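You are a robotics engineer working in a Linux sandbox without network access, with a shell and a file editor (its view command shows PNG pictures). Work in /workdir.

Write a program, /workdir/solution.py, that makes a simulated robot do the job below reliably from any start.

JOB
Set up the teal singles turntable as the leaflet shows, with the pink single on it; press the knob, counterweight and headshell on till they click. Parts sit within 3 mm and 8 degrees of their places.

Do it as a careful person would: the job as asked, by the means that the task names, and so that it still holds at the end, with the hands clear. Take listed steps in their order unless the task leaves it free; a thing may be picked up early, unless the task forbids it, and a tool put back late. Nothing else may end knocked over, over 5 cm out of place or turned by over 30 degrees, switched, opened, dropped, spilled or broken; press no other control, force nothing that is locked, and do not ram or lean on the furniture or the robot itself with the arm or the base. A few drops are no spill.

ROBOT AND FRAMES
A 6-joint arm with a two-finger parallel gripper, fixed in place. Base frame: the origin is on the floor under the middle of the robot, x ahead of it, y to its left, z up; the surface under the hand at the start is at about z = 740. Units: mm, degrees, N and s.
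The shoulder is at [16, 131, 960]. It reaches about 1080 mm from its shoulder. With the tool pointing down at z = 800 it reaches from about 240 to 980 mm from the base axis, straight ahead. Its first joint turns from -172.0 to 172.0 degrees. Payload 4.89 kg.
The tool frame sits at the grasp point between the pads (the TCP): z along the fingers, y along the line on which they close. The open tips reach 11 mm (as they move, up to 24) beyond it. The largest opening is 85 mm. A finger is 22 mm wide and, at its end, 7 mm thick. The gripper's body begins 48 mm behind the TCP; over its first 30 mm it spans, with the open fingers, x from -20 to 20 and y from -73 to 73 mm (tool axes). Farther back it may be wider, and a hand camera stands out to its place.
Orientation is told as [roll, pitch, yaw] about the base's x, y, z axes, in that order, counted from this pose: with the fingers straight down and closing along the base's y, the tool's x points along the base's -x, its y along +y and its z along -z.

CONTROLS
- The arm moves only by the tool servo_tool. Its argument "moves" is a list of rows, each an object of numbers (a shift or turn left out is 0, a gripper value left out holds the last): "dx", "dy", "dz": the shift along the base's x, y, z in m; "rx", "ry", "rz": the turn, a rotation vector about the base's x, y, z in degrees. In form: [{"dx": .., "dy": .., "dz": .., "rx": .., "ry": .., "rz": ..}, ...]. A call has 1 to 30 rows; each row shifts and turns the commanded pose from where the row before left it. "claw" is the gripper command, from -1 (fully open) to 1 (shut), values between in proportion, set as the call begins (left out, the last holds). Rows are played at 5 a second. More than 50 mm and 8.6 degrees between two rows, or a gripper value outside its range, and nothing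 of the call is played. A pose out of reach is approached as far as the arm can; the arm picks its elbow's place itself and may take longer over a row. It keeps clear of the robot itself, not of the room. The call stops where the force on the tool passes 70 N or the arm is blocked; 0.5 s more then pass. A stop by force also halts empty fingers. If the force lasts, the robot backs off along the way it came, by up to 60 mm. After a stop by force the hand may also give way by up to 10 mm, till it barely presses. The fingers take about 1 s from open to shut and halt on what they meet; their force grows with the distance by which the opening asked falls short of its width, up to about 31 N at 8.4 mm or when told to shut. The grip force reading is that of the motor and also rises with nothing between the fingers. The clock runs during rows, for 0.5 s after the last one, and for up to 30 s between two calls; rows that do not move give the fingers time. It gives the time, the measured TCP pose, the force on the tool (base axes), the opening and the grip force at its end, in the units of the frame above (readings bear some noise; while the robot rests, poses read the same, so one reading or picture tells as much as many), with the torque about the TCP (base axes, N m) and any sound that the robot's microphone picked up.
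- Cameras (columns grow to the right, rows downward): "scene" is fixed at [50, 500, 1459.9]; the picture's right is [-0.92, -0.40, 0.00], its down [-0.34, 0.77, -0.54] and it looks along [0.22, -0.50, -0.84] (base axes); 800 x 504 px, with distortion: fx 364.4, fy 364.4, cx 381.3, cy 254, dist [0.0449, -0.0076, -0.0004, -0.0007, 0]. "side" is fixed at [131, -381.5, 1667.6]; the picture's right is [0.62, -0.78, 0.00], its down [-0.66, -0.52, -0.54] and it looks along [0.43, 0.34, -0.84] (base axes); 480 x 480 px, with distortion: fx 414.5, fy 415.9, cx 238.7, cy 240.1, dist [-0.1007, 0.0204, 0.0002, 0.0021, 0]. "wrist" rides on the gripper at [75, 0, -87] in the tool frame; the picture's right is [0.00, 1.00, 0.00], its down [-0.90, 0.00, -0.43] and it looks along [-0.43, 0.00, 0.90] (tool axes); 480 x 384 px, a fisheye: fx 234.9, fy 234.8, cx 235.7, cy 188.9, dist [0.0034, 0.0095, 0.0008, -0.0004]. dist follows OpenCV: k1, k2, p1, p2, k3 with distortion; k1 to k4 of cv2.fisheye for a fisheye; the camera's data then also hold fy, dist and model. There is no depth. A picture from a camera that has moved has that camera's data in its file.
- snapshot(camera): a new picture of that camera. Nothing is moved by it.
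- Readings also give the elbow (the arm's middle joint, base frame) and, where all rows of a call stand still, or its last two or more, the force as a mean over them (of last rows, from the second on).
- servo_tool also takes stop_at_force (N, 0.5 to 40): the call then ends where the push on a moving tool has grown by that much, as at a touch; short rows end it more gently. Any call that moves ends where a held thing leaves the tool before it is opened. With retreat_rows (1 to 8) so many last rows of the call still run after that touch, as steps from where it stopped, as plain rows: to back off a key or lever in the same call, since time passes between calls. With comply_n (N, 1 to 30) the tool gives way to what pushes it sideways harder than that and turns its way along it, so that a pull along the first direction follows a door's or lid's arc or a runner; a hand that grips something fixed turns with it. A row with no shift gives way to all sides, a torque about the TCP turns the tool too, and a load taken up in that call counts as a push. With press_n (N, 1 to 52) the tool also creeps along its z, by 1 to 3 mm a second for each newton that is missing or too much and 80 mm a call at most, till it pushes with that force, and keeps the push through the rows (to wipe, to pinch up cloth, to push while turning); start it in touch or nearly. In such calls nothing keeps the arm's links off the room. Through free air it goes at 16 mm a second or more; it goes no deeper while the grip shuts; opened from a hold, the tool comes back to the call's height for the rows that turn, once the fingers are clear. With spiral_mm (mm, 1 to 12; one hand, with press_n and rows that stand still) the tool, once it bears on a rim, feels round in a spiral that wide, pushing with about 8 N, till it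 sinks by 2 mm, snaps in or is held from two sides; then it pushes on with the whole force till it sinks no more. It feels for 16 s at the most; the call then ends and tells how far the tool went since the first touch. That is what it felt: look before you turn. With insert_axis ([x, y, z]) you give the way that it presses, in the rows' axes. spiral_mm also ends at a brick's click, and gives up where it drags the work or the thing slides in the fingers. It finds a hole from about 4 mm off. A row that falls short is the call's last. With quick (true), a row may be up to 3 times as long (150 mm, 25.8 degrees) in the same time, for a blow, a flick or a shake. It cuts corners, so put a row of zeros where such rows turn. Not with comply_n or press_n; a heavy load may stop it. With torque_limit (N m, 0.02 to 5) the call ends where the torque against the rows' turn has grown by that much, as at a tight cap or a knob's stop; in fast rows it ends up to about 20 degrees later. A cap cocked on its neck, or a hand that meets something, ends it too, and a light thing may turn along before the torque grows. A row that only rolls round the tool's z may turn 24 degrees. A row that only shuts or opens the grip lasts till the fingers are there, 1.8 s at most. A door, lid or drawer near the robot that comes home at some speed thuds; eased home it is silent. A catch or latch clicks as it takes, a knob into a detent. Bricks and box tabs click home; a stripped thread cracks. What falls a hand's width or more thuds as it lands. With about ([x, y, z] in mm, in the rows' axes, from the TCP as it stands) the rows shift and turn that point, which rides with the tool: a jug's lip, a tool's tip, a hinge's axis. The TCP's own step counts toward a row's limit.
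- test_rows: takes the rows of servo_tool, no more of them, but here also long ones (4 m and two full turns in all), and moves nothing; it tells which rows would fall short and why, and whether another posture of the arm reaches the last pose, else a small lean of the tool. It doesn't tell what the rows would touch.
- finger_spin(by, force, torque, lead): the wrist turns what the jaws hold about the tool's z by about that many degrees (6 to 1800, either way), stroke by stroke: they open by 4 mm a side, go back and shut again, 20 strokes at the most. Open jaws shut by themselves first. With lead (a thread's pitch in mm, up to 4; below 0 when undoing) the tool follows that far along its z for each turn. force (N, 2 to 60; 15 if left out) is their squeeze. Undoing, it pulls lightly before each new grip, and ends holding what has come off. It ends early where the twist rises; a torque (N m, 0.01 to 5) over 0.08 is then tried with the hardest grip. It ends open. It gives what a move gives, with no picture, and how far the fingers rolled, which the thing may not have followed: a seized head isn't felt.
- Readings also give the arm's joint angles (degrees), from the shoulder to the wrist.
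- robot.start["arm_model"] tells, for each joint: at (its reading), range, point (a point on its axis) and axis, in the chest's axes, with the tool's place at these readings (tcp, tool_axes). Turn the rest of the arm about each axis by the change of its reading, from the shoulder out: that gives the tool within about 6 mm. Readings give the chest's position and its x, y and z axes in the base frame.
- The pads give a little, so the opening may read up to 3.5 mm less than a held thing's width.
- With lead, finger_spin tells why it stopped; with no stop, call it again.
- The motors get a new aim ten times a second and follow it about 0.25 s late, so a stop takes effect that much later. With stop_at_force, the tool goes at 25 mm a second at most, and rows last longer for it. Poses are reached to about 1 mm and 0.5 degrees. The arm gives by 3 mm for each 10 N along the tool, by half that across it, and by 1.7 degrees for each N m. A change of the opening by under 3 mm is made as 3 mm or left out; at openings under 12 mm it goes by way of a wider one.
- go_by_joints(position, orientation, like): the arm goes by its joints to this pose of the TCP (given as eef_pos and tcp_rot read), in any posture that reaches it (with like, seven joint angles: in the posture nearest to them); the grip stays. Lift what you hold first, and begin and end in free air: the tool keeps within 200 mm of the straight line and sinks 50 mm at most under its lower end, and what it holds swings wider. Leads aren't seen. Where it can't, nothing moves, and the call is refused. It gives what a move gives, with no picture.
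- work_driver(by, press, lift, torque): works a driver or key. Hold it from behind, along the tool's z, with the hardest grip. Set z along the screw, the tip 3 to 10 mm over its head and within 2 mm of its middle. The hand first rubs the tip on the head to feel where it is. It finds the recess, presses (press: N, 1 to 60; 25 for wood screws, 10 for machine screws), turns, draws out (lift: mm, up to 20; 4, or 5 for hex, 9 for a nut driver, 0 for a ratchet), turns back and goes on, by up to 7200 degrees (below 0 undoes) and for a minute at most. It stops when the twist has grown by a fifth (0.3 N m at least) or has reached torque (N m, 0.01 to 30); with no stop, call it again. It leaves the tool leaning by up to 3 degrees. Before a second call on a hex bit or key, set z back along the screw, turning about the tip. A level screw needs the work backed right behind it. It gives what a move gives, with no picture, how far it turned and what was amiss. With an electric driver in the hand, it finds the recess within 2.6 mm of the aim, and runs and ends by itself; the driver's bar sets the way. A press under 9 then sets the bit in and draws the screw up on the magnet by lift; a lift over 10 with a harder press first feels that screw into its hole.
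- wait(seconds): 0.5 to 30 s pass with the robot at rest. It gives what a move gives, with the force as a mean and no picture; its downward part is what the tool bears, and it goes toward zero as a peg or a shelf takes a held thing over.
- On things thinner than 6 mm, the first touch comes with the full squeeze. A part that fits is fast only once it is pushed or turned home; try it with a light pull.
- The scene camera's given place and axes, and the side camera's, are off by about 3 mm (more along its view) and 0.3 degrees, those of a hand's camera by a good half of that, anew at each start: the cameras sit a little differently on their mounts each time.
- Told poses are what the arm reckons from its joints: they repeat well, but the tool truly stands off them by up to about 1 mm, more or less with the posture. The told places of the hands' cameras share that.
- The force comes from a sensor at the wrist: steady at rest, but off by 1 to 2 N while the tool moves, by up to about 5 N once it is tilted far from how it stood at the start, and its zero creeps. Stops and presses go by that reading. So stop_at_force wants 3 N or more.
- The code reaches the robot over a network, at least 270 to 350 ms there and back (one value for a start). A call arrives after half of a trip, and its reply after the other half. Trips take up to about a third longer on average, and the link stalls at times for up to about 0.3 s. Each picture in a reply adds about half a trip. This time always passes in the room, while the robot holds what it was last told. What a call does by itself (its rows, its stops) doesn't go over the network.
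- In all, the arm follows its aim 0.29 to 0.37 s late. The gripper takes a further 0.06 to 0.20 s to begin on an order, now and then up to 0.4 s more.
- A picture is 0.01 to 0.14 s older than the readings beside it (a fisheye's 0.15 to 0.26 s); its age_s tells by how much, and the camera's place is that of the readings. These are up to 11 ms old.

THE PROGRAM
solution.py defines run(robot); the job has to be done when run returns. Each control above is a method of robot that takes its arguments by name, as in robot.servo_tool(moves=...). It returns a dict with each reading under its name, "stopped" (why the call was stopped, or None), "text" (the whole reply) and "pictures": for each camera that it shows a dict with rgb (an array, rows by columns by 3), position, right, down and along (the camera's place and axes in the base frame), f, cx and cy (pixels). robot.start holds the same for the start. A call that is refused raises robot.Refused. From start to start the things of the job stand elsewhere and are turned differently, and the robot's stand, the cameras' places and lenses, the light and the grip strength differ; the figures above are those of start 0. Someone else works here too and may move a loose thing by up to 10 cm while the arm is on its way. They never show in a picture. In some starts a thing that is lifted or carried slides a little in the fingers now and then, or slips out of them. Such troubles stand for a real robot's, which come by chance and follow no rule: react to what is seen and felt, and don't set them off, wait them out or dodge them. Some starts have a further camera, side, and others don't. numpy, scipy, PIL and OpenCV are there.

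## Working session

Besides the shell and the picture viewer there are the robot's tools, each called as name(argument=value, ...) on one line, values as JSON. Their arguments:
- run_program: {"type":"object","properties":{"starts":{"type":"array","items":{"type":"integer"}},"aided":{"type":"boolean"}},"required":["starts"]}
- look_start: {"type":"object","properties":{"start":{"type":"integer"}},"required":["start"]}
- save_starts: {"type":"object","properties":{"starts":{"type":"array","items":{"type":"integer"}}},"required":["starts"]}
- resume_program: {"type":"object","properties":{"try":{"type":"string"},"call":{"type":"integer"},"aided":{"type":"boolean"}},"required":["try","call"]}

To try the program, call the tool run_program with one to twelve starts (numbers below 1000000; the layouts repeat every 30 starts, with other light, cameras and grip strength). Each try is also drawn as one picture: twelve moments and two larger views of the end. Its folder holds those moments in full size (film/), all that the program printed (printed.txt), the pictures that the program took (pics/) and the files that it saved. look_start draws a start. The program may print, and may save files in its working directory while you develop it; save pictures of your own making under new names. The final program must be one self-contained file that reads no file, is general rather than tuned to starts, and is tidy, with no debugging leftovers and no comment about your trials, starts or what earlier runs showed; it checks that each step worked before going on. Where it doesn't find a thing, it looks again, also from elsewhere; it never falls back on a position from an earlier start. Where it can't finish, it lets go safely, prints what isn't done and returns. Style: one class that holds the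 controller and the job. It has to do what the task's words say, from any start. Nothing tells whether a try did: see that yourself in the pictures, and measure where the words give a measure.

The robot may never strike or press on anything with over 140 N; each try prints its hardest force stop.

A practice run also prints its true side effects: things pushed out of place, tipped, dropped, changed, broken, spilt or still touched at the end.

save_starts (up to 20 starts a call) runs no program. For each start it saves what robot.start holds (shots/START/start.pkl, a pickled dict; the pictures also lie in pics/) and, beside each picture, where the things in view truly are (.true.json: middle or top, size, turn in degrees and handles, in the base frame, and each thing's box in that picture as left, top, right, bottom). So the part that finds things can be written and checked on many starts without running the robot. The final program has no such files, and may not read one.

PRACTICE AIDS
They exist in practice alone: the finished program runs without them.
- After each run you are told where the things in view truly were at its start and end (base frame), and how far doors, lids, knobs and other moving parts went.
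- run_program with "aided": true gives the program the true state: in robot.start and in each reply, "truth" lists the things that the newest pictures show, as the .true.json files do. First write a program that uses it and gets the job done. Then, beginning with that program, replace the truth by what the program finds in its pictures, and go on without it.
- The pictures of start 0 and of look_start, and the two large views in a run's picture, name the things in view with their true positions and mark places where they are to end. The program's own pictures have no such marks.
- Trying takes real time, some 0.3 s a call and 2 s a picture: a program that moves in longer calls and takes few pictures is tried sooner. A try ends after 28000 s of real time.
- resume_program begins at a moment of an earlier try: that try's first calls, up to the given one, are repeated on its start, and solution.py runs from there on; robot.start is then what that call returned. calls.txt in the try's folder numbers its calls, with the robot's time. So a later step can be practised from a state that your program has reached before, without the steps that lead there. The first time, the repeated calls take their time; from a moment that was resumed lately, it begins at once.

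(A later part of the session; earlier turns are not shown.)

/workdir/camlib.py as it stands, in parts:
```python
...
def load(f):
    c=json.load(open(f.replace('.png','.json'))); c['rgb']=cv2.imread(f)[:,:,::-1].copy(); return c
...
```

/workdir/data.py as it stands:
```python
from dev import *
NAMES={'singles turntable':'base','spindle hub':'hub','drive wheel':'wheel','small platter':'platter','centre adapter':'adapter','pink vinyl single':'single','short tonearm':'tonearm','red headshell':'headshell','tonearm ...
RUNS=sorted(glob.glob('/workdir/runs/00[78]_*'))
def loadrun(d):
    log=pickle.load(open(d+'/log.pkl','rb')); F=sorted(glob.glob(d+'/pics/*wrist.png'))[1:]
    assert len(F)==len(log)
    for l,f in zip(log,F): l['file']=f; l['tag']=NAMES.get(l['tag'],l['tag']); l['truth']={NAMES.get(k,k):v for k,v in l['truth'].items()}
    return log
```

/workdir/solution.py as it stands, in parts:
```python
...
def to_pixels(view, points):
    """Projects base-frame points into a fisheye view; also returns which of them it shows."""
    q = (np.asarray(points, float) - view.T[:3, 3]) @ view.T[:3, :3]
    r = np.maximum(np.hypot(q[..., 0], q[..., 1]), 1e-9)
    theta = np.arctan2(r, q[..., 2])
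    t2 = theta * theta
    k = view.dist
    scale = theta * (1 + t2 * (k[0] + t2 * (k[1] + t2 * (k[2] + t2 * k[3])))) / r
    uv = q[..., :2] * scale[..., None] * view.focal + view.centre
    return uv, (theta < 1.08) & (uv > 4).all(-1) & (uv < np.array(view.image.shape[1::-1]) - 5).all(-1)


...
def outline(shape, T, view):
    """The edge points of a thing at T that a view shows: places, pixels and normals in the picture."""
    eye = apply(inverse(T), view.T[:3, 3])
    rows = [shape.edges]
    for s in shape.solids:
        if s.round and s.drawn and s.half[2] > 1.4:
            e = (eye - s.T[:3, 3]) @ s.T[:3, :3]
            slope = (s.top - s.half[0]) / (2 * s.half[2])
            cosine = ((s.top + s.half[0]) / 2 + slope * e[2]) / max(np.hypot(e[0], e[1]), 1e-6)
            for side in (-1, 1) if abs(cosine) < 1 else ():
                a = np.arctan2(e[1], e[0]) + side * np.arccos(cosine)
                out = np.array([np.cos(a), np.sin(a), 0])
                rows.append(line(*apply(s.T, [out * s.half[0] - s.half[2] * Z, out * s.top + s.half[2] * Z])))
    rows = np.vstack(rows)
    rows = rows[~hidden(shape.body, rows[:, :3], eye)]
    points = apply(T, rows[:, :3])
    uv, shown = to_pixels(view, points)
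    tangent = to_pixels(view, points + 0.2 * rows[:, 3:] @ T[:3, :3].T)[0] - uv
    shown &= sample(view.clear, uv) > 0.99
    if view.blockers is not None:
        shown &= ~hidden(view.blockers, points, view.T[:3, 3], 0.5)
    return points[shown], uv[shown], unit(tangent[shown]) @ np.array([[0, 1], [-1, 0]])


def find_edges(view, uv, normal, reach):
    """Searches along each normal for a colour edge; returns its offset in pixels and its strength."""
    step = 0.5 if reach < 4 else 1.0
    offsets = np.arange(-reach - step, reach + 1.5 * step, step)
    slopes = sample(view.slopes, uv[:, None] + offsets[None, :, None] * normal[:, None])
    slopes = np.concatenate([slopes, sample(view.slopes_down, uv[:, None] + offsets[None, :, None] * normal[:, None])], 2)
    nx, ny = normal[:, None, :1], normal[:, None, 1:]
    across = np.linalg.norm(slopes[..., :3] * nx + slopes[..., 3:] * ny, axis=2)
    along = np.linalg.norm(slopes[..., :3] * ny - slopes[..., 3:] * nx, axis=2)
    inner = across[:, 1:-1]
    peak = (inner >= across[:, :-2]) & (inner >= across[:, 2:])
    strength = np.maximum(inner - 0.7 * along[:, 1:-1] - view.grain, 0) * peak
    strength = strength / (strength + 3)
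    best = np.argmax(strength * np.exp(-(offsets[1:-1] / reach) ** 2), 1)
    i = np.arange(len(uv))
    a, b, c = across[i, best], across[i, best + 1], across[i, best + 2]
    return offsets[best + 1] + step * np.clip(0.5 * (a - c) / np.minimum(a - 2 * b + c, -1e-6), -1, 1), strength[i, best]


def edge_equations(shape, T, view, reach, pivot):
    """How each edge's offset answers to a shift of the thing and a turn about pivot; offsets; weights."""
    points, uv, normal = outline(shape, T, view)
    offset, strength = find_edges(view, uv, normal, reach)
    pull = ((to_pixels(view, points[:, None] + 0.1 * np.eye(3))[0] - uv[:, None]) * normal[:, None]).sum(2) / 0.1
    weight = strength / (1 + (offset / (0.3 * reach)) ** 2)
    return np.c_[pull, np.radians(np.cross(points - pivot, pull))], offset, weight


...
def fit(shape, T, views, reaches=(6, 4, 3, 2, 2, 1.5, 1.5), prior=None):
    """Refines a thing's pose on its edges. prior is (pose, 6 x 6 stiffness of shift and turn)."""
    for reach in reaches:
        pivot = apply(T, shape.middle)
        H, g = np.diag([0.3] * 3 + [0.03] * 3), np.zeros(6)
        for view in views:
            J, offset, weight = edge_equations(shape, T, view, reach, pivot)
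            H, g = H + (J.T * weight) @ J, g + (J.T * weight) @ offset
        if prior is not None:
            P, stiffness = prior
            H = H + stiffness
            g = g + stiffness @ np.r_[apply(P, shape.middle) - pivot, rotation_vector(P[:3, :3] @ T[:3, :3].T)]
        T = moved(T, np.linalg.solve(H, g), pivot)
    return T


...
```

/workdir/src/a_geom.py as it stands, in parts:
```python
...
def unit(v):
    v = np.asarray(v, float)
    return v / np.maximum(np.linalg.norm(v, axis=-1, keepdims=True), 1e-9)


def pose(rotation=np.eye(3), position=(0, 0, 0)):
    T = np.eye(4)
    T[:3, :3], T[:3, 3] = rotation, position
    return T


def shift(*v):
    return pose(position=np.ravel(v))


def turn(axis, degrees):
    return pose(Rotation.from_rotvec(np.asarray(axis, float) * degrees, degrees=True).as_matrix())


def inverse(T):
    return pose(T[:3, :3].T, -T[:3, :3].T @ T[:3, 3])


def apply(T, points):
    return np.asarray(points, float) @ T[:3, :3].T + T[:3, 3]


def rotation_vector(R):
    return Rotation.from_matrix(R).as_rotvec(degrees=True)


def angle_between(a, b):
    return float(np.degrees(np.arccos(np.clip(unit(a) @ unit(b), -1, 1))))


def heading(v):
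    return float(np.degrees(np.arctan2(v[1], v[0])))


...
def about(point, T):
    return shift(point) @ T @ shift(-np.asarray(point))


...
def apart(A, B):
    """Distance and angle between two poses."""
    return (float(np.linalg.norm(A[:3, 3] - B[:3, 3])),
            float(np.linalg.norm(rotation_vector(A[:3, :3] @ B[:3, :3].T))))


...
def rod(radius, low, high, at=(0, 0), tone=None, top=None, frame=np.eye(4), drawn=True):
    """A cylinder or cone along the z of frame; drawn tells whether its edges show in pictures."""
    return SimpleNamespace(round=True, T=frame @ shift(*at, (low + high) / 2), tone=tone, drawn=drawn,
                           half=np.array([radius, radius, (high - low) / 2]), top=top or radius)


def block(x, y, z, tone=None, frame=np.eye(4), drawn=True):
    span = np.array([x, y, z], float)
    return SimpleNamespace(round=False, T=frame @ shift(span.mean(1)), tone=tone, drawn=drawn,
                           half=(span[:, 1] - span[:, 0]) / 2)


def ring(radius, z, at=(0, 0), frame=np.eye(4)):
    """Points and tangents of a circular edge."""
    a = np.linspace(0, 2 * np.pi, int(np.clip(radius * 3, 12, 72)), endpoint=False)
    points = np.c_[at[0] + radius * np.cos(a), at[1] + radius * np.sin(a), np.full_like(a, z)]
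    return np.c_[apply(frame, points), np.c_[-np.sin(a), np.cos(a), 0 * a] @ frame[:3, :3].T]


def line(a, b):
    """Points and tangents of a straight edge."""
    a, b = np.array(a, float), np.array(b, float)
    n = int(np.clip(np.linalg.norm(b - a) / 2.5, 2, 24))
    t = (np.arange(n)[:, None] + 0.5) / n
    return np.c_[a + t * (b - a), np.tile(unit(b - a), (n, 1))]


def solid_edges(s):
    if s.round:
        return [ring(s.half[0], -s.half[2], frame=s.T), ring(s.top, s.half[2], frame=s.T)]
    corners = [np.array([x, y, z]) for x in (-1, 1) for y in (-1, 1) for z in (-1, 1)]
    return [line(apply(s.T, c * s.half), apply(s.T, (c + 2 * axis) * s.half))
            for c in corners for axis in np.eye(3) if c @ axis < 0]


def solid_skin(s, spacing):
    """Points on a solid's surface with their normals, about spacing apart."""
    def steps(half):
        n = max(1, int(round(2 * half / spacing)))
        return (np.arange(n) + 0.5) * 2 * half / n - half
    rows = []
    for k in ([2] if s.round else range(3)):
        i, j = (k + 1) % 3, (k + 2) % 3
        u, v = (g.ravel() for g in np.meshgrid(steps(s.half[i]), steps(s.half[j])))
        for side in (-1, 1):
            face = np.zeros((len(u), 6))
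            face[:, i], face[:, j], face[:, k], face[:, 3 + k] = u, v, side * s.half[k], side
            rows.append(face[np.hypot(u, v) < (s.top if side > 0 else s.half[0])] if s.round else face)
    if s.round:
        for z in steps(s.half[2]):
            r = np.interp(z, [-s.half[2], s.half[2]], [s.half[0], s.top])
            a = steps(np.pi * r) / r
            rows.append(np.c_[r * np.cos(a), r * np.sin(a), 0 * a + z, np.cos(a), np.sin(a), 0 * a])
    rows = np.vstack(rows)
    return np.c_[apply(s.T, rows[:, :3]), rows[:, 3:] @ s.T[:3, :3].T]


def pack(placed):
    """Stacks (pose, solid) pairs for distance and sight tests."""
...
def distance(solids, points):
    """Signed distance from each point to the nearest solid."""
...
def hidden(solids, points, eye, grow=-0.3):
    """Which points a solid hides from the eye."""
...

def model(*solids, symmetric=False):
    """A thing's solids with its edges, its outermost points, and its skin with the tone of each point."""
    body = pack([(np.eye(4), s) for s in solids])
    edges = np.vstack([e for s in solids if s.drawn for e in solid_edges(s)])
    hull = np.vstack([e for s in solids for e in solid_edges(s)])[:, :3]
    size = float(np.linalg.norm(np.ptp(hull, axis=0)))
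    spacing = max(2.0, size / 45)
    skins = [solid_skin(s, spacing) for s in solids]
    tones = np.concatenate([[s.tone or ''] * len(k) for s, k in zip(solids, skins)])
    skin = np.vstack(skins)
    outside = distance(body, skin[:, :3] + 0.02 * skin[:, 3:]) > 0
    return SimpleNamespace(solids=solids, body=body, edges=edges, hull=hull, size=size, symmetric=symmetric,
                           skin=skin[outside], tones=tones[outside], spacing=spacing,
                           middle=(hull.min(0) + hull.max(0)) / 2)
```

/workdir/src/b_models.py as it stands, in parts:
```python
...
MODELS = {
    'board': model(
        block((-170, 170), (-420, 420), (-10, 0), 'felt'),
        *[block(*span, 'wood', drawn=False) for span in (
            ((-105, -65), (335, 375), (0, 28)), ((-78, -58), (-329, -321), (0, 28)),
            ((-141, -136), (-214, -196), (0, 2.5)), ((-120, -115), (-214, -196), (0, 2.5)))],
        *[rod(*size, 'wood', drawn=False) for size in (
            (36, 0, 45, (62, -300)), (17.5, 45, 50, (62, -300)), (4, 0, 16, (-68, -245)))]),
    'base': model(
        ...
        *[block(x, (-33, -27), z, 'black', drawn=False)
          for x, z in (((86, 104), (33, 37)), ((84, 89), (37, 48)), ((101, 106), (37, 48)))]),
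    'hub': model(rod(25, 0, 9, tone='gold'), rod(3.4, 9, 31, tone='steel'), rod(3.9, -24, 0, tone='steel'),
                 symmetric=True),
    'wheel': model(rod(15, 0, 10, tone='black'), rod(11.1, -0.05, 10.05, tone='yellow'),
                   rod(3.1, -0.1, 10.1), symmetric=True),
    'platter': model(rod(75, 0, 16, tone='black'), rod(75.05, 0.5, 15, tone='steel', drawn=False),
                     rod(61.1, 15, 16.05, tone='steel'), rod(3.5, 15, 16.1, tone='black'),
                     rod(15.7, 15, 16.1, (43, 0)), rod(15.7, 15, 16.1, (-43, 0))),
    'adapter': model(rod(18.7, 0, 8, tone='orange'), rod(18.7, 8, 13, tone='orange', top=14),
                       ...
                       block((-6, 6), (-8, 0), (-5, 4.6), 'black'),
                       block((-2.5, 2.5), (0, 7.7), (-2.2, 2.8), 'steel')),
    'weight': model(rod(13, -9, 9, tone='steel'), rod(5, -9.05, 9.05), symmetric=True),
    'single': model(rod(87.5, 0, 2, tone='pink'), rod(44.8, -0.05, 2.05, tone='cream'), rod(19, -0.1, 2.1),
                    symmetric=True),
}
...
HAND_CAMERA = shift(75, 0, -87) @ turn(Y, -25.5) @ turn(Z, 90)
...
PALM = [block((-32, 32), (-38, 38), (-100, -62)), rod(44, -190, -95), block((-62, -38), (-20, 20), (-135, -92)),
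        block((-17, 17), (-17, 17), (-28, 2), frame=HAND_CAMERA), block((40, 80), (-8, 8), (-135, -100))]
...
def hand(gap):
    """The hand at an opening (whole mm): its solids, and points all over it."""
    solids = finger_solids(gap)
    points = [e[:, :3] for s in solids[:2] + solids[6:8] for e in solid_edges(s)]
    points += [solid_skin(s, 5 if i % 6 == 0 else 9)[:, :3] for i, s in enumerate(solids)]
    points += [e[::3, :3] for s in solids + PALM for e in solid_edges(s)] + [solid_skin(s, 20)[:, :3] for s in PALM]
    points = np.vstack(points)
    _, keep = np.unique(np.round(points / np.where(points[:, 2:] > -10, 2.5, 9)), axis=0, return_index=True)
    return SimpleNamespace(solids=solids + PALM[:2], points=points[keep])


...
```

View /workdir/v/s.png

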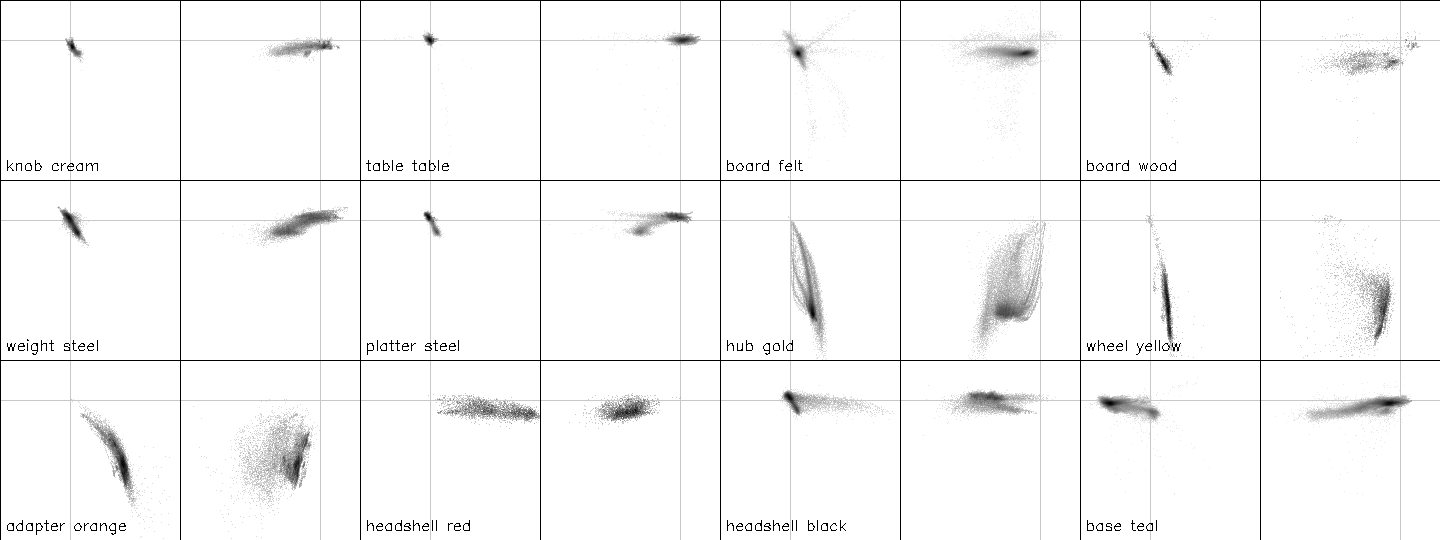

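```bash
cd /workdir; cat > src/c_vision.py <<'E'


# ---------------------------------------------------------------- pictures

# Lightness, warmth and tint of each surface against the table's colour: means, then spreads.
TONES = {
    'table': ((-0.05, 0, 0), (0.2, 0.018, 0.015)),
    'felt': ((-0.4, 0.157, 0.005), (0.2, 0.025, 0.017)),
    'wood': ((-0.35, 0.25, 0.01), (0.4, 0.06, 0.025)),
    'cream': ((-0.05, 0.075, -0.012), (0.27, 0.027, 0.017)),
    'steel': ((-0.25, 0, 0.003), (0.33, 0.05, 0.02)),
    'black': ((-1.35, 0.01, 0.005), (0.33, 0.06, 0.05)),
    'shade': ((-1.0, 0.12, 0), (0.35, 0.08, 0.04)),
    'gold': ((-0.55, 0.83, -0.24), (0.3, 0.22, 0.085)),
    'orange': ((-0.55, 0.8, 0.13), (0.35, 0.16, 0.07)),
    'red': ((-1.05, 0.45, 0.58), (0.3, 0.15, 0.2)),
    'pink': ((-0.18, 0.04, 0.7), (0.22, 0.06, 0.15)),
    'teal': ((-0.3, -0.15, -0.33), (0.3, 0.05, 0.08)),
}
TO_TONE = np.float32([[1 / 3, 1 / 3, 1 / 3], [0.5, 0.366, -0.866], [0.866, -1.366, 0.5]])


def table_colour(rgb):
    """The colour of the bright surface that fills most of a picture taken from above."""
    pixels = rgb[20:200:2, 80:400:2].reshape(-1, 3).astype(np.float32)
    pixels = pixels[pixels.max(1) < 250]
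    return np.median(pixels[pixels.sum(1) >= np.percentile(pixels.sum(1), 55)], 0)


def exposed(rgb, white):
    """The table's colour at this picture's exposure, judged by whatever table, felt or deck it shows."""
    colour = np.log(cv2.resize(rgb[10:300, 100:380], (56, 58), interpolation=cv2.INTER_AREA) / white + 0.05) @ TO_TONE.T
    levels = [np.zeros(1)]
    for name, lit in (('table', 0.05), ('felt', -0.33), ('teal', -0.23)):
        mean, spread = TONES[name]
        like = (np.abs(colour[..., 1:] - mean[1:]) < 2 * np.array(spread[1:])).all(-1)
        levels.append(colour[like & (colour[..., 0] > np.percentile(colour[..., 0], 90) - 0.7), 0] - lit)
    return white * np.float32(np.exp(np.median(np.concatenate(levels))))


def make_view(picture, mount, white, gap):
    """Prepares a picture of the hand camera; mount is the correction to its told place."""
    rgb = picture['rgb'].astype(np.float32)
    rgb /= exposed(rgb, white)
    u, _, v = np.linalg.svd(np.array([picture['right'], picture['down'], picture['along']], float).T)
    told = pose(u @ v, picture['position'])
    lab = cv2.GaussianBlur(cv2.cvtColor(np.clip(0.72 * rgb, 0, 1), cv2.COLOR_RGB2Lab), (0, 0), 0.6)
    lab *= np.float32([1, 1.5, 1.5])
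    colour = np.log(cv2.GaussianBlur(rgb, (0, 0), 0.7) + 0.05) @ TO_TONE.T
    small = np.clip(cv2.resize(colour, None, fx=0.25, fy=0.25, interpolation=cv2.INTER_AREA) * (50, 200, 200) + 150, 0, 255)
    around = (cv2.medianBlur(small.round().astype(np.uint8), 35) - np.float32(150)) / np.float32([50, 200, 200])
    view = SimpleNamespace(told=told, T=told @ mount, dist=picture['dist'], size=np.array(rgb.shape[1::-1]),
                           focal=np.array([picture['f'], picture['fy']]), centre=np.array([picture['cx'], picture['cy']]),
                           across=cv2.Scharr(lab, -1, 1, 0) / 32, downward=cv2.Scharr(lab, -1, 0, 1) / 32,
                           colour=colour, around=cv2.resize(around, rgb.shape[1::-1]), likelihoods={},
                           hand=[(told @ inverse(HAND_CAMERA), s) for s in hand(round(gap)).solids])
    view.clear = 1 - cover(view, view.hand, 4).astype(np.float32)
    return view


def to_pixels(view, points):
    """Projects base-frame points into a fisheye view; also returns which of them it shows."""
    q = (np.asarray(points, float) - view.T[:3, 3]) @ view.T[:3, :3]
    r = np.maximum(np.sqrt(q[..., 0] ** 2 + q[..., 1] ** 2), 1e-9)
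    theta = np.arctan2(r, q[..., 2])
    t2, k = np.minimum(theta * theta, 2), view.dist
    scale = theta * (1 + t2 * (k[0] + t2 * (k[1] + t2 * (k[2] + t2 * k[3])))) / r
    u, v = (q[..., i] * scale * view.focal[i] + view.centre[i] for i in (0, 1))
    return np.stack([u, v], -1), (theta < 1.08) & (u > 4) & (v > 4) & (u < view.size[0] - 5) & (v < view.size[1] - 5)


def sample(image, uv):
    """An image's values at pixel places of any shape."""
    n = uv.size // 2
    places = np.zeros(((n // 256 + 1) * 256, 2), np.float32)
    places[:n] = uv.reshape(-1, 2)
    values = cv2.remap(image, places.reshape(-1, 256, 2), None, cv2.INTER_LINEAR, borderMode=cv2.BORDER_REPLICATE)
    return values.reshape(len(places), -1)[:n].reshape(uv.shape[:-1] + image.shape[2:])


def cover(view, placed, grow):
    """The pixels that (pose, solid) pairs cover, widened by grow."""
    mask = np.zeros(view.size[::-1], np.uint8)
    for T, solid in placed:
        uv = to_pixels(view, apply(T, solid.rim))[0]
        cv2.fillConvexPoly(mask, cv2.convexHull(uv.round().astype(np.int32)), 1)
    return cv2.dilate(mask, np.ones((2 * grow + 1,) * 2, np.uint8)) > 0


def likelihood(view, tone):
    """How well each pixel's colour suits a tone; the tone None is the colour of its wider surroundings."""
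    if tone not in view.likelihoods:
        mean, spread = TONES[tone] if tone else (view.around - np.float32([0.08, 0, 0]), (0.22, 0.022, 0.018))
        misfit = cv2.transform(((view.colour - np.float32(mean)) / np.float32(spread)) ** 2, np.ones((1, 3)))
        view.likelihoods[tone] = -4.5 * np.log1p(misfit / 6) - np.float32(np.log(np.prod(spread)))
    return view.likelihoods[tone]


def scene_for(name, view, where, held=False):
    """A view set up for seeking one thing among the known others: what hides it, and the odds of its tones."""
    shape = MODELS[name]
    others = [(T, s) for other, T in where.items() if other != name for s in MODELS[other].solids]
    bare = np.ones(view.size[::-1], np.uint8)
    if 'board' in where and name != 'board':
        corners = apply(where['board'], [(-164, -414, 0), (164, -414, 0), (164, 414, 0), (-164, 414, 0)])
        edge = np.vstack([line(corners[i - 1], corners[i])[:, :3] for i in range(4)])
        cv2.fillPoly(bare, [to_pixels(view, edge)[0].round().astype(np.int32)], 0)
    ground = np.where(bare > 0, likelihood(view, 'table'), np.float32(0)).clip(1.5)
    if shape.size < 150:
        ground = np.maximum(ground, likelihood(view, None))
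    for tone in {s.tone for _, s in others} - {None}:
        mask = cover(view, [(T, s) for T, s in others if s.tone == tone or (tone, s.tone) == ('wood', 'felt')], 2)
        if mask.any():
            ground = np.where(mask, np.maximum(ground, likelihood(view, tone)), ground)
    clear = np.ones_like(view.clear) if held else view.clear
    odds = np.stack([np.clip((likelihood(view, tone) - ground) / 2.5, -1, 1) * clear for tone in shape.palette])
    return SimpleNamespace(**{**vars(view), 'clear': clear}, odds=odds, blockers=pack(others + view.hand * held))


# ---------------------------------------------------------------- fitting models to pictures

def outline(shape, T, view):
    """The edge points of a thing at T that a view shows: places, pixels and normals in the picture."""
    eye = apply(inverse(T), view.T[:3, 3])
    rows = [shape.edges]
    for s in shape.solids:
        if s.round and s.drawn and s.half[2] > 1.4:
            e = (eye - s.T[:3, 3]) @ s.T[:3, :3]
            slope = (s.top - s.half[0]) / (2 * s.half[2])
            cosine = ((s.top + s.half[0]) / 2 + slope * e[2]) / max(np.hypot(e[0], e[1]), 1e-6)
            for side in (-1, 1) if abs(cosine) < 1 else ():
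                a = np.arctan2(e[1], e[0]) + side * np.arccos(cosine)
                out = np.array([np.cos(a), np.sin(a), 0])
                rows.append(line(*apply(s.T, [out * s.half[0] - s.half[2] * Z, out * s.top + s.half[2] * Z])))
    rows = np.vstack(rows)
    rows = rows[~hidden(shape.body, rows[:, :3], eye)]
    points = apply(T, rows[:, :3])
    uv, shown = to_pixels(view, points)
    tangent = to_pixels(view, points + 0.2 * rows[:, 3:] @ T[:3, :3].T)[0] - uv
    shown &= (sample(view.clear, uv) > 0.99) & ~hidden(view.blockers, points + 1.5 * unit(view.T[:3, 3] - points),
                                                       view.T[:3, 3], 0)
    return points[shown], uv[shown], unit(tangent[shown]) @ np.array([[0, 1], [-1, 0]])


def find_edges(view, uv, normal, reach):
    """Searches along each normal for a colour edge; returns its offset in pixels and its strength."""
    step = 0.5 if reach < 4 else 1.0
    offsets = np.arange(-reach - step, reach + 1.5 * step, step)
    places = uv[:, None] + offsets[None, :, None] * normal[:, None]
    dx, dy, nx, ny = sample(view.across, places), sample(view.downward, places), normal[:, None, :1], normal[:, None, 1:]
    square, along = np.linalg.norm(dx * nx + dy * ny, axis=2), np.linalg.norm(dx * ny - dy * nx, axis=2)
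    inner = square[:, 1:-1]
    strength = np.maximum(inner - 0.7 * along[:, 1:-1] - 0.5, 0) * ((inner >= square[:, :-2]) & (inner >= square[:, 2:]))
    strength = strength / (strength + 2.5)
    best = np.argmax(strength * np.exp(-(offsets[1:-1] / reach) ** 2), 1)
    i = np.arange(len(uv))
    a, b, c = square[i, best], square[i, best + 1], square[i, best + 2]
    return offsets[best + 1] + step * np.clip(0.5 * (a - c) / np.minimum(a - 2 * b + c, -1e-6), -1, 1), strength[i, best]


def edge_equations(shape, T, view, reach, pivot):
    """How each edge's offset answers to a shift of the thing and a turn about pivot; offsets; weights."""
    points, uv, normal = outline(shape, T, view)
    offset, strength = find_edges(view, uv, normal, reach)
    pull = ((to_pixels(view, points[:, None] + 0.1 * np.eye(3))[0] - uv[:, None]) * normal[:, None]).sum(2) / 0.1
    weight = strength / (1 + (offset / (0.3 * reach)) ** 2)
    return np.c_[pull, np.radians(np.cross(points - pivot, pull))], offset, weight


def moved(T, step, pivot):
    return shift(step[:3]) @ about(pivot, turn(step[3:], 1)) @ T


def fit(shape, T, views, reaches=(4, 3, 2, 2, 1.5, 1.5), prior=None):
    """Refines a thing's pose on its edges. prior is (pose, 6 x 6 stiffness of shift and turn)."""
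    for reach in reaches:
        pivot = apply(T, shape.middle)
        H, g = np.diag([0.3] * 3 + [0.03] * 3), np.zeros(6)
        for view in views:
            J, offset, weight = edge_equations(shape, T, view, reach, pivot)
            H, g = H + (J.T * weight) @ J, g + (J.T * weight) @ offset
        if prior is not None:
            P, stiffness = prior
            H = H + stiffness
            g = g + stiffness @ np.r_[apply(P, shape.middle) - pivot, rotation_vector(P[:3, :3] @ T[:3, :3].T)]
        T = moved(T, np.linalg.solve(H, g), pivot)
    return T


def support(shape, T, view):
    """How far a view bears a pose out: the share of the thing in sight, and how well tones and edges agree."""
    points, eye = apply(T, shape.skin[:, :3]), view.T[:3, 3]
    towards = unit(eye - points)
    facing = (towards * (shape.skin[:, 3:] @ T[:3, :3].T)).sum(1).clip(0)
    facing *= ~hidden(shape.body, shape.skin[:, :3], apply(inverse(T), eye))
    uv, shown = to_pixels(view, points)
    shown &= (facing > 0) & (sample(view.clear, uv) > 0.99)
    shown[shown] = ~hidden(view.blockers, (points + 1.5 * towards)[shown], eye, 0)
    u, v = uv[shown].round().astype(int).T
    area = facing[shown].sum()
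    tones = facing[shown] @ view.odds[shape.tones[shown], v, u]
    offset, strength = find_edges(view, *outline(shape, T, view)[1:], 2)
    edges = strength * np.exp(-(offset / 0.9) ** 2)
    return SimpleNamespace(share=area / max(facing.sum(), 1), tones=tones / max(area, 1), edges=edges.sum() / (len(edges) + 1),
                           score=4 * tones / len(points) + 2 * (edges - 0.2).sum() / len(shape.edges))


def tone_scores(shape, poses, views):
    """A quick score by tones alone, for many poses at once."""
    pick = np.random.default_rng(0).permutation(len(shape.skin))[:260]
    turned = poses[:, :3, :3].transpose(0, 2, 1)
    points, normals = shape.skin[pick, :3] @ turned + poses[:, None, :3, 3], shape.skin[pick, 3:] @ turned
    total = np.zeros(len(poses))
    for view in views:
        facing = (normals @ unit(view.T[:3, 3] - points[:, 0])[..., None])[..., 0].clip(0)
        uv, shown = to_pixels(view, points)
        uv = (uv * shown[..., None] + 0.5).astype(int)
        total += (view.odds[shape.tones[pick], uv[..., 1], uv[..., 0]] * facing * shown).sum(1)
    return 4 * total / len(pick)


def jostled(poses, centre, steps):
    """Each pose shifted and turned about the thing's own point centre by a row of steps."""
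    out = poses.copy()
    out[:, :3, :3] = Rotation.from_rotvec(steps[:, 3:], degrees=True).as_matrix() @ poses[:, :3, :3]
    out[:, :3, 3] += steps[:, :3] + (poses[:, :3, :3] - out[:, :3, :3]) @ centre
    return out


def climb(shape, poses, views, scale, rounds=7, tries=24):
    """Improves each pose by random steps that shrink from scale (three shifts, three turns)."""
    rng = np.random.default_rng(1)
    for k in range(rounds):
        steps = rng.normal(size=(len(poses), tries, 6)) * scale * 0.72 ** k * (rng.random((len(poses), tries, 6)) < 0.6)
        steps[:, 0] = 0
        trials = jostled(np.repeat(poses, tries, 0), shape.heart, steps.reshape(-1, 6))
        scores = tone_scores(shape, trials, views).reshape(-1, tries)
        poses = trials[scores.argmax(1) + tries * np.arange(len(poses))]
    return poses, scores.max(1)


def differ(shape, A, B):
    """How far two poses of a thing are apart, in mm and degrees, its symmetry aside."""
    gap = float(np.linalg.norm(apply(A, shape.heart) - apply(B, shape.heart)))
    return gap, angle_between(A[:3, 2], B[:3, 2]) if shape.symmetric else apart(A, B)[1]


def distinct(shape, poses, scores, count):
    kept = []
    for T in poses[np.argsort(-scores)]:
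        if len(kept) < count and all(max(np.divide(differ(shape, T, other), (12, 35))) > 1 for other in kept):
            kept.append(T)
    return np.array(kept)


def spots(shape, views, centre, half, heights, count):
    """The places in a region that look most like a thing in all views."""
    xs, ys = (np.arange(c - h, c + h, max(3, shape.radius / 4)) for c, h in zip(centre, half))
    grid = np.stack(np.meshgrid(xs, ys, heights), -1).reshape(-1, 3)
    total, seen = np.zeros(len(grid)), np.full(len(grid), 0.7)
    for view in views:
        blur = 0.55 * shape.radius * view.focal[0] / max(1.15 * (view.T[2, 3] - heights[0]), 80)
        small = cv2.resize(view.odds[shape.telling].max(0), None, fx=0.5, fy=0.5, interpolation=cv2.INTER_AREA)
        uv, shown = to_pixels(view, grid)
        total += shown * sample(cv2.GaussianBlur(small, (0, 0), blur / 2), uv / 2 - 0.25)
        seen += shown * sample(view.clear, uv)
    merit, found = np.where(seen > 1, total / seen, -9), []
    for _ in range(count):
        found.append(grid[merit.argmax()])
        merit[np.linalg.norm((grid - found[-1])[:, :2], axis=1) < 2.2 * shape.radius] = -9
    return found


def seek(name, views, places):
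    """The best pose of a thing near any of the places, with its support in each view."""
    shape = MODELS[name]
    level = name in ('board', 'base')
    rolls = (0,) if level or shape.size > 150 else range(0, 181 if shape.symmetric else 360, 30)
    yaws = (0,) if name == 'board' else range(0, 360, 15)
    turns = np.array([turn(Z, yaw) @ turn(Y, roll) @ shift(-shape.heart) for yaw in yaws for roll in rolls])
    scale = np.array([2 + shape.radius / 7] * 2 + [4 * (not level)] + [(10 if shape.size < 150 else 3) * (not level)] * 2
                     + [2 if name == 'board' else 8])
    rough = []
    for place in places:
        near = [view for view in views if to_pixels(view, place)[1]] or views
        poses = shift(place) @ turns
        poses, scores = climb(shape, distinct(shape, poses, tone_scores(shape, poses, near), 5), near, scale)
        rough.append((scores.max(), distinct(shape, poses, scores, 3), near))
    best = None
    for score, poses, near in rough:
        if score < max(r[0] for r in rough) - 0.5 * len(near):
            continue
        for T in poses:
            T = fit(shape, T, near, prior=(T, LEVEL) if level else None)
            for T in [T] + [fit(shape, T @ about(shape.heart, turn(Z if level else Y, 180)), near,
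                                prior=None)] * 0:
                marks = [support(shape, T, view) for view in views]
                if best is None or sum(m.score for m in marks) > best.score:
                    best = SimpleNamespace(T=T, marks=marks, score=sum(m.score for m in marks))
    return best


LEVEL = np.diag([0, 0, 1e4, 1e5, 1e5, 0])
E
python - <<'E'
s=open('/workdir/src/a_geom.py').read()
s=s.replace('''    return SimpleNamespace(round=True, T=frame @ shift(*at, (low + high) / 2), tone=tone, drawn=drawn,
                           half=np.array([radius, radius, (high - low) / 2]), top=top or radius)
''','''    return rimmed(SimpleNamespace(round=True, T=frame @ shift(*at, (low + high) / 2), tone=tone, drawn=drawn,
                                  half=np.array([radius, radius, (high - low) / 2]), top=top or radius))
''').replace('''    return SimpleNamespace(round=False, T=frame @ shift(span.mean(1)), tone=tone, drawn=drawn,
                           half=(span[:, 1] - span[:, 0]) / 2)
''','''    return rimmed(SimpleNamespace(round=False, T=frame @ shift(span.mean(1)), tone=tone, drawn=drawn,
                                  half=(span[:, 1] - span[:, 0]) / 2))
''')
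i=s.index('def solid_edges'); j=s.index('def solid_skin')
s=s[:i]+'''def rimmed(s):
    """Adds its edges to a solid: points with tangents, and the points alone as its rim."""
    if s.round:
        edges = [ring(s.half[0], -s.half[2], frame=s.T), ring(s.top, s.half[2], frame=s.T)]
    else:
        corners = [np.array([x, y, z]) for x in (-1, 1) for y in (-1, 1) for z in (-1, 1)]
        edges = [line(apply(s.T, c * s.half), apply(s.T, (c + 2 * axis) * s.half))
                 for c in corners for axis in np.eye(3) if c @ axis < 0]
    s.edges = np.vstack(edges)
    s.rim = s.edges[:, :3] if s.round else np.vstack([s.edges[:, :3], apply(s.T, corners * s.half)])
    return s


'''+s[j:]
i=s.index('def model(')
s=s[:i]+'''def model(*solids, symmetric=False, heart=None, radius=None, telling=1):
    """A thing's solids with its edges, its outermost points, and its skin with the tone of each point.

    It is spotted by a blob of its first tones (as many as telling) around its heart, as wide as radius.
    """
    body = pack([(np.eye(4), s) for s in solids])
    hull = np.vstack([s.rim for s in solids])
    size = float(np.linalg.norm(np.ptp(hull, axis=0)))
    palette = list(dict.fromkeys(s.tone for s in solids if s.tone))
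    skins = [(solid_skin(s, max(2.0, size / 45)), palette.index(s.tone)) for s in solids if s.tone]
    skin, tones = np.vstack([k for k, _ in skins]), np.concatenate([[t] * len(k) for k, t in skins])
    outside = distance(body, skin[:, :3] + 0.02 * skin[:, 3:]) > 0
    return SimpleNamespace(solids=solids, body=body, hull=hull, size=size, symmetric=symmetric, palette=palette,
                           edges=np.vstack([s.edges for s in solids if s.drawn]), skin=skin[outside],
                           tones=tones[outside], middle=(hull.min(0) + hull.max(0)) / 2, telling=slice(telling),
                           heart=solids[0].T[:3, 3] if heart is None else np.array(heart, float),
                           radius=radius or solids[0].half[0])
'''
open('/workdir/src/a_geom.py','w').write(s)
s=open('/workdir/src/b_models.py').read()
s=s.replace("[e[:, :3] for s in solids[:2] + solids[6:8] for e in solid_edges(s)]","[s.rim for s in solids[:2] + solids[6:8]]").replace("[e[::3, :3] for s in solids + PALM for e in solid_edges(s)]","[s.rim[::-3] for s in solids + PALM]")
s=s.replace("tone='yellow'","tone='gold'").replace("rod(3.1, -0.1, 10.1), symmetric=True)","rod(3.1, -0.1, 10.1), symmetric=True, telling=2)")
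s=s.replace("rod(15.7, 15, 16.1, (-43, 0)))","rod(15.7, 15, 16.1, (-43, 0)), telling=2)")
s=s.replace("(-2.2, 2.8), 'steel'))","(-2.2, 2.8), 'steel'), heart=(0, -18, -3), radius=11, telling=2)")
s=s.replace("""rod(19, -0.1, 2.1),
                    symmetric=True)""","""rod(19, -0.1, 2.1),
                    symmetric=True, telling=2)""")
s=s.replace("(4, 0, 16, (-68, -245)))]),","(4, 0, 16, (-68, -245)))], heart=(0, 0, 0), radius=250),")
s=s.replace("((101, 106), (37, 48)))]),","((101, 106), (37, 48)))],\n        heart=(0, 0, 0), radius=110),")
open('/workdir/src/b_models.py','w').write(s)
E
cat > dev.py <<'E'
import glob,json,sys,os,pickle,time
def build(pat='src/[a-d]_*.py'):
    return ''.join(open(f).read() for f in sorted(glob.glob('/workdir/'+pat)))
exec(compile(build(),'built','exec'))
np.set_printoptions(linewidth=200,suppress=True,precision=2)
cv2.setNumThreads(1)
def picture(f):
    c=json.load(open(f.replace('.png','.json'))); c['rgb']=cv2.imread(f)[:,:,::-1].copy(); return c
def mkview(f,white,mount=np.eye(4),gap=85):
    c=picture(f); v=make_view(c,mount,white,gap); v.rgb=c['rgb']; return v
def overlay(shape,T,view,S=380,half=None,draw=True):
    uv=to_pixels(view,apply(T,shape.hull))[0]; c=(uv.min(0)+uv.max(0))/2; h=half or np.ptp(uv,axis=0).max()*.6+4
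    k=S/(2*h); im=cv2.warpAffine(view.rgb[:,:,::-1].copy(),np.array([[k,0,S/2-k*c[0]],[0,k,S/2-k*c[1]]]),(S,S),flags=cv2.INTER_CUBIC)
    if draw:
      for p in outline(shape,T,view)[1]:
        cv2.circle(im,tuple(int(x) for x in np.round(((p-c)*k+S/2)*8)),8,(255,0,255),-1,cv2.LINE_AA,3)
    return im[::-1,::-1].copy()
def sheet(ims,cols,out):
    h=max(i.shape[0] for i in ims); w=max(i.shape[1] for i in ims); rows=(len(ims)+cols-1)//cols
    M=np.zeros((rows*h,cols*w,3),np.uint8)
    for k,i in enumerate(ims): M[k//cols*h:k//cols*h+i.shape[0],k%cols*w:k%cols*w+i.shape[1]]=i
    cv2.imwrite(out,M)
def show(T): return f"{T[:3,3].round(2)} z{T[:3,2].round(3)} yaw {heading(T[:3,0]):.1f}"
E
cat > t6.py <<'E'
from data import *
log=loadrun(RUNS[int(sys.argv[1])]); tr=log[-1]['truth']
white=table_colour(picture(log[0]['file'])['rgb']); print(white)
t0=time.time(); V=[mkview(l['file'],white) for l in log[:6]]; print('views',time.time()-t0)
W={}
ims=[]
for n in ('board','base','platter','single','adapter','hub','wheel','headshell','tonearm','weight','knob'):
    t0=time.time(); S=[scene_for(n,v,W) for v in (V[:1] if n=='board' else V[1:])]; t1=time.time()
    sh=MODELS[n]
    if n=='board': P=spots(sh,S,(760,0),(250,300),[750],1)
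    else: P=spots(sh,S,W['board'][:2,3]+(-60,0),(290,590),[790] if n=='base' else [748,758,770,783,797],1 if sh.size>150 else 3)
    t2=time.time(); b=seek(n,S,P); t3=time.time(); W[n]=b.T
    t=tr.get(n) or tr['beige felt board']
    print(f"{n:9s} {t1-t0:.2f} {t2-t1:.2f} {t3-t2:.2f}",apply(b.T,sh.middle)-t['centre'],f"tilt {angle_between(b.T[:3,2],Z):.0f}/{t['tilt']} yaw {heading(b.T[:3,0]):.0f}/{t['yaw']} score {b.score:.2f}",' '.join(f"{m.tones:.2f}/{m.edges:.2f}" for m in b.marks if m.share>.5))
    k={'board':0,'base':2,'platter':1,'single':3,'adapter':1,'hub':1,'wheel':1}.get(n,3)
    ims.append(cv2.cvtColor((S[k].odds[sh.telling].max(0)*127+128).astype(np.uint8),cv2.COLOR_GRAY2BGR))
ims.append((V[3].rgb[:,:,::-1]*(.4+.6*V[3].clear[...,None])+(1-V[3].clear[...,None])*[0,0,80]).astype(np.uint8))
sheet(ims,4,'v/s.png')
E
python t6.py 2
```

```text
[211. 217. 217.]
views 0.3182353973388672
board     0.01 0.00 0.03 [  -0.4 -144.9    0. ] tilt 0/0 yaw -1/-90.0 score -0.22 -0.10/0.12
base      0.15 0.01 0.68 [ 0.32 -0.06 -0.  ] tilt 0/0 yaw -87/-90.0 score 3.95 0.78/0.43 0.82/0.24 0.86/0.26 0.82/0.34 0.66/0.20
platter   0.05 0.01 0.17 [-276.46 -987.82   37.92] tilt 23/0 yaw 94/-82.0 score 1.36 0.98/0.04
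single    0.06 0.01 0.08 [-112.26 -205.36  -39.51] tilt 13/0 yaw -5/-90.0 score -1.49 -0.52/0.03 -0.48/0.04
adapter   0.07 0.08 0.43 [-1.3   0.17 -5.28] tilt 177/0 yaw 3/-107.0 score 5.64 0.79/0.54 0.81/0.64 0.80/0.46 0.65/0.49
hub       0.03 0.03 0.43 [-2.32  1.05 -1.39] tilt 49/136 yaw -90/-102.0 score 3.50 0.54/0.34 0.67/0.53 0.52/0.67
wheel     0.04 0.15 0.81 [ 109.21 -933.37   41.94] tilt 118/0 yaw -88/-92.0 score 1.08 0.44/0.08 0.57/0.52
headshell 0.06 0.23 0.77 [  75.55 -367.22   -2.32] tilt 48/90 yaw 166/-10.0 score 1.22 0.89/0.05 0.81/0.12
tonearm   0.03 0.13 0.42 [ 1.63 -2.39 -5.46] tilt 16/90 yaw -97/-7.0 score 1.96 0.93/0.36 0.98/0.27 0.91/0.14
weight    0.04 0.16 0.70 [254.69 571.41  -4.26] tilt 93/90 yaw 165/0.0 score 3.43 1.00/0.03 1.00/0.03 0.98/0.12 0.91/0.26
knob      0.05 0.15 0.69 [ 33.   814.37  -0.07] tilt 66/0 yaw -154/116.0 score 2.81 0.97/0.10 1.00/0.17 0.99/0.14
```

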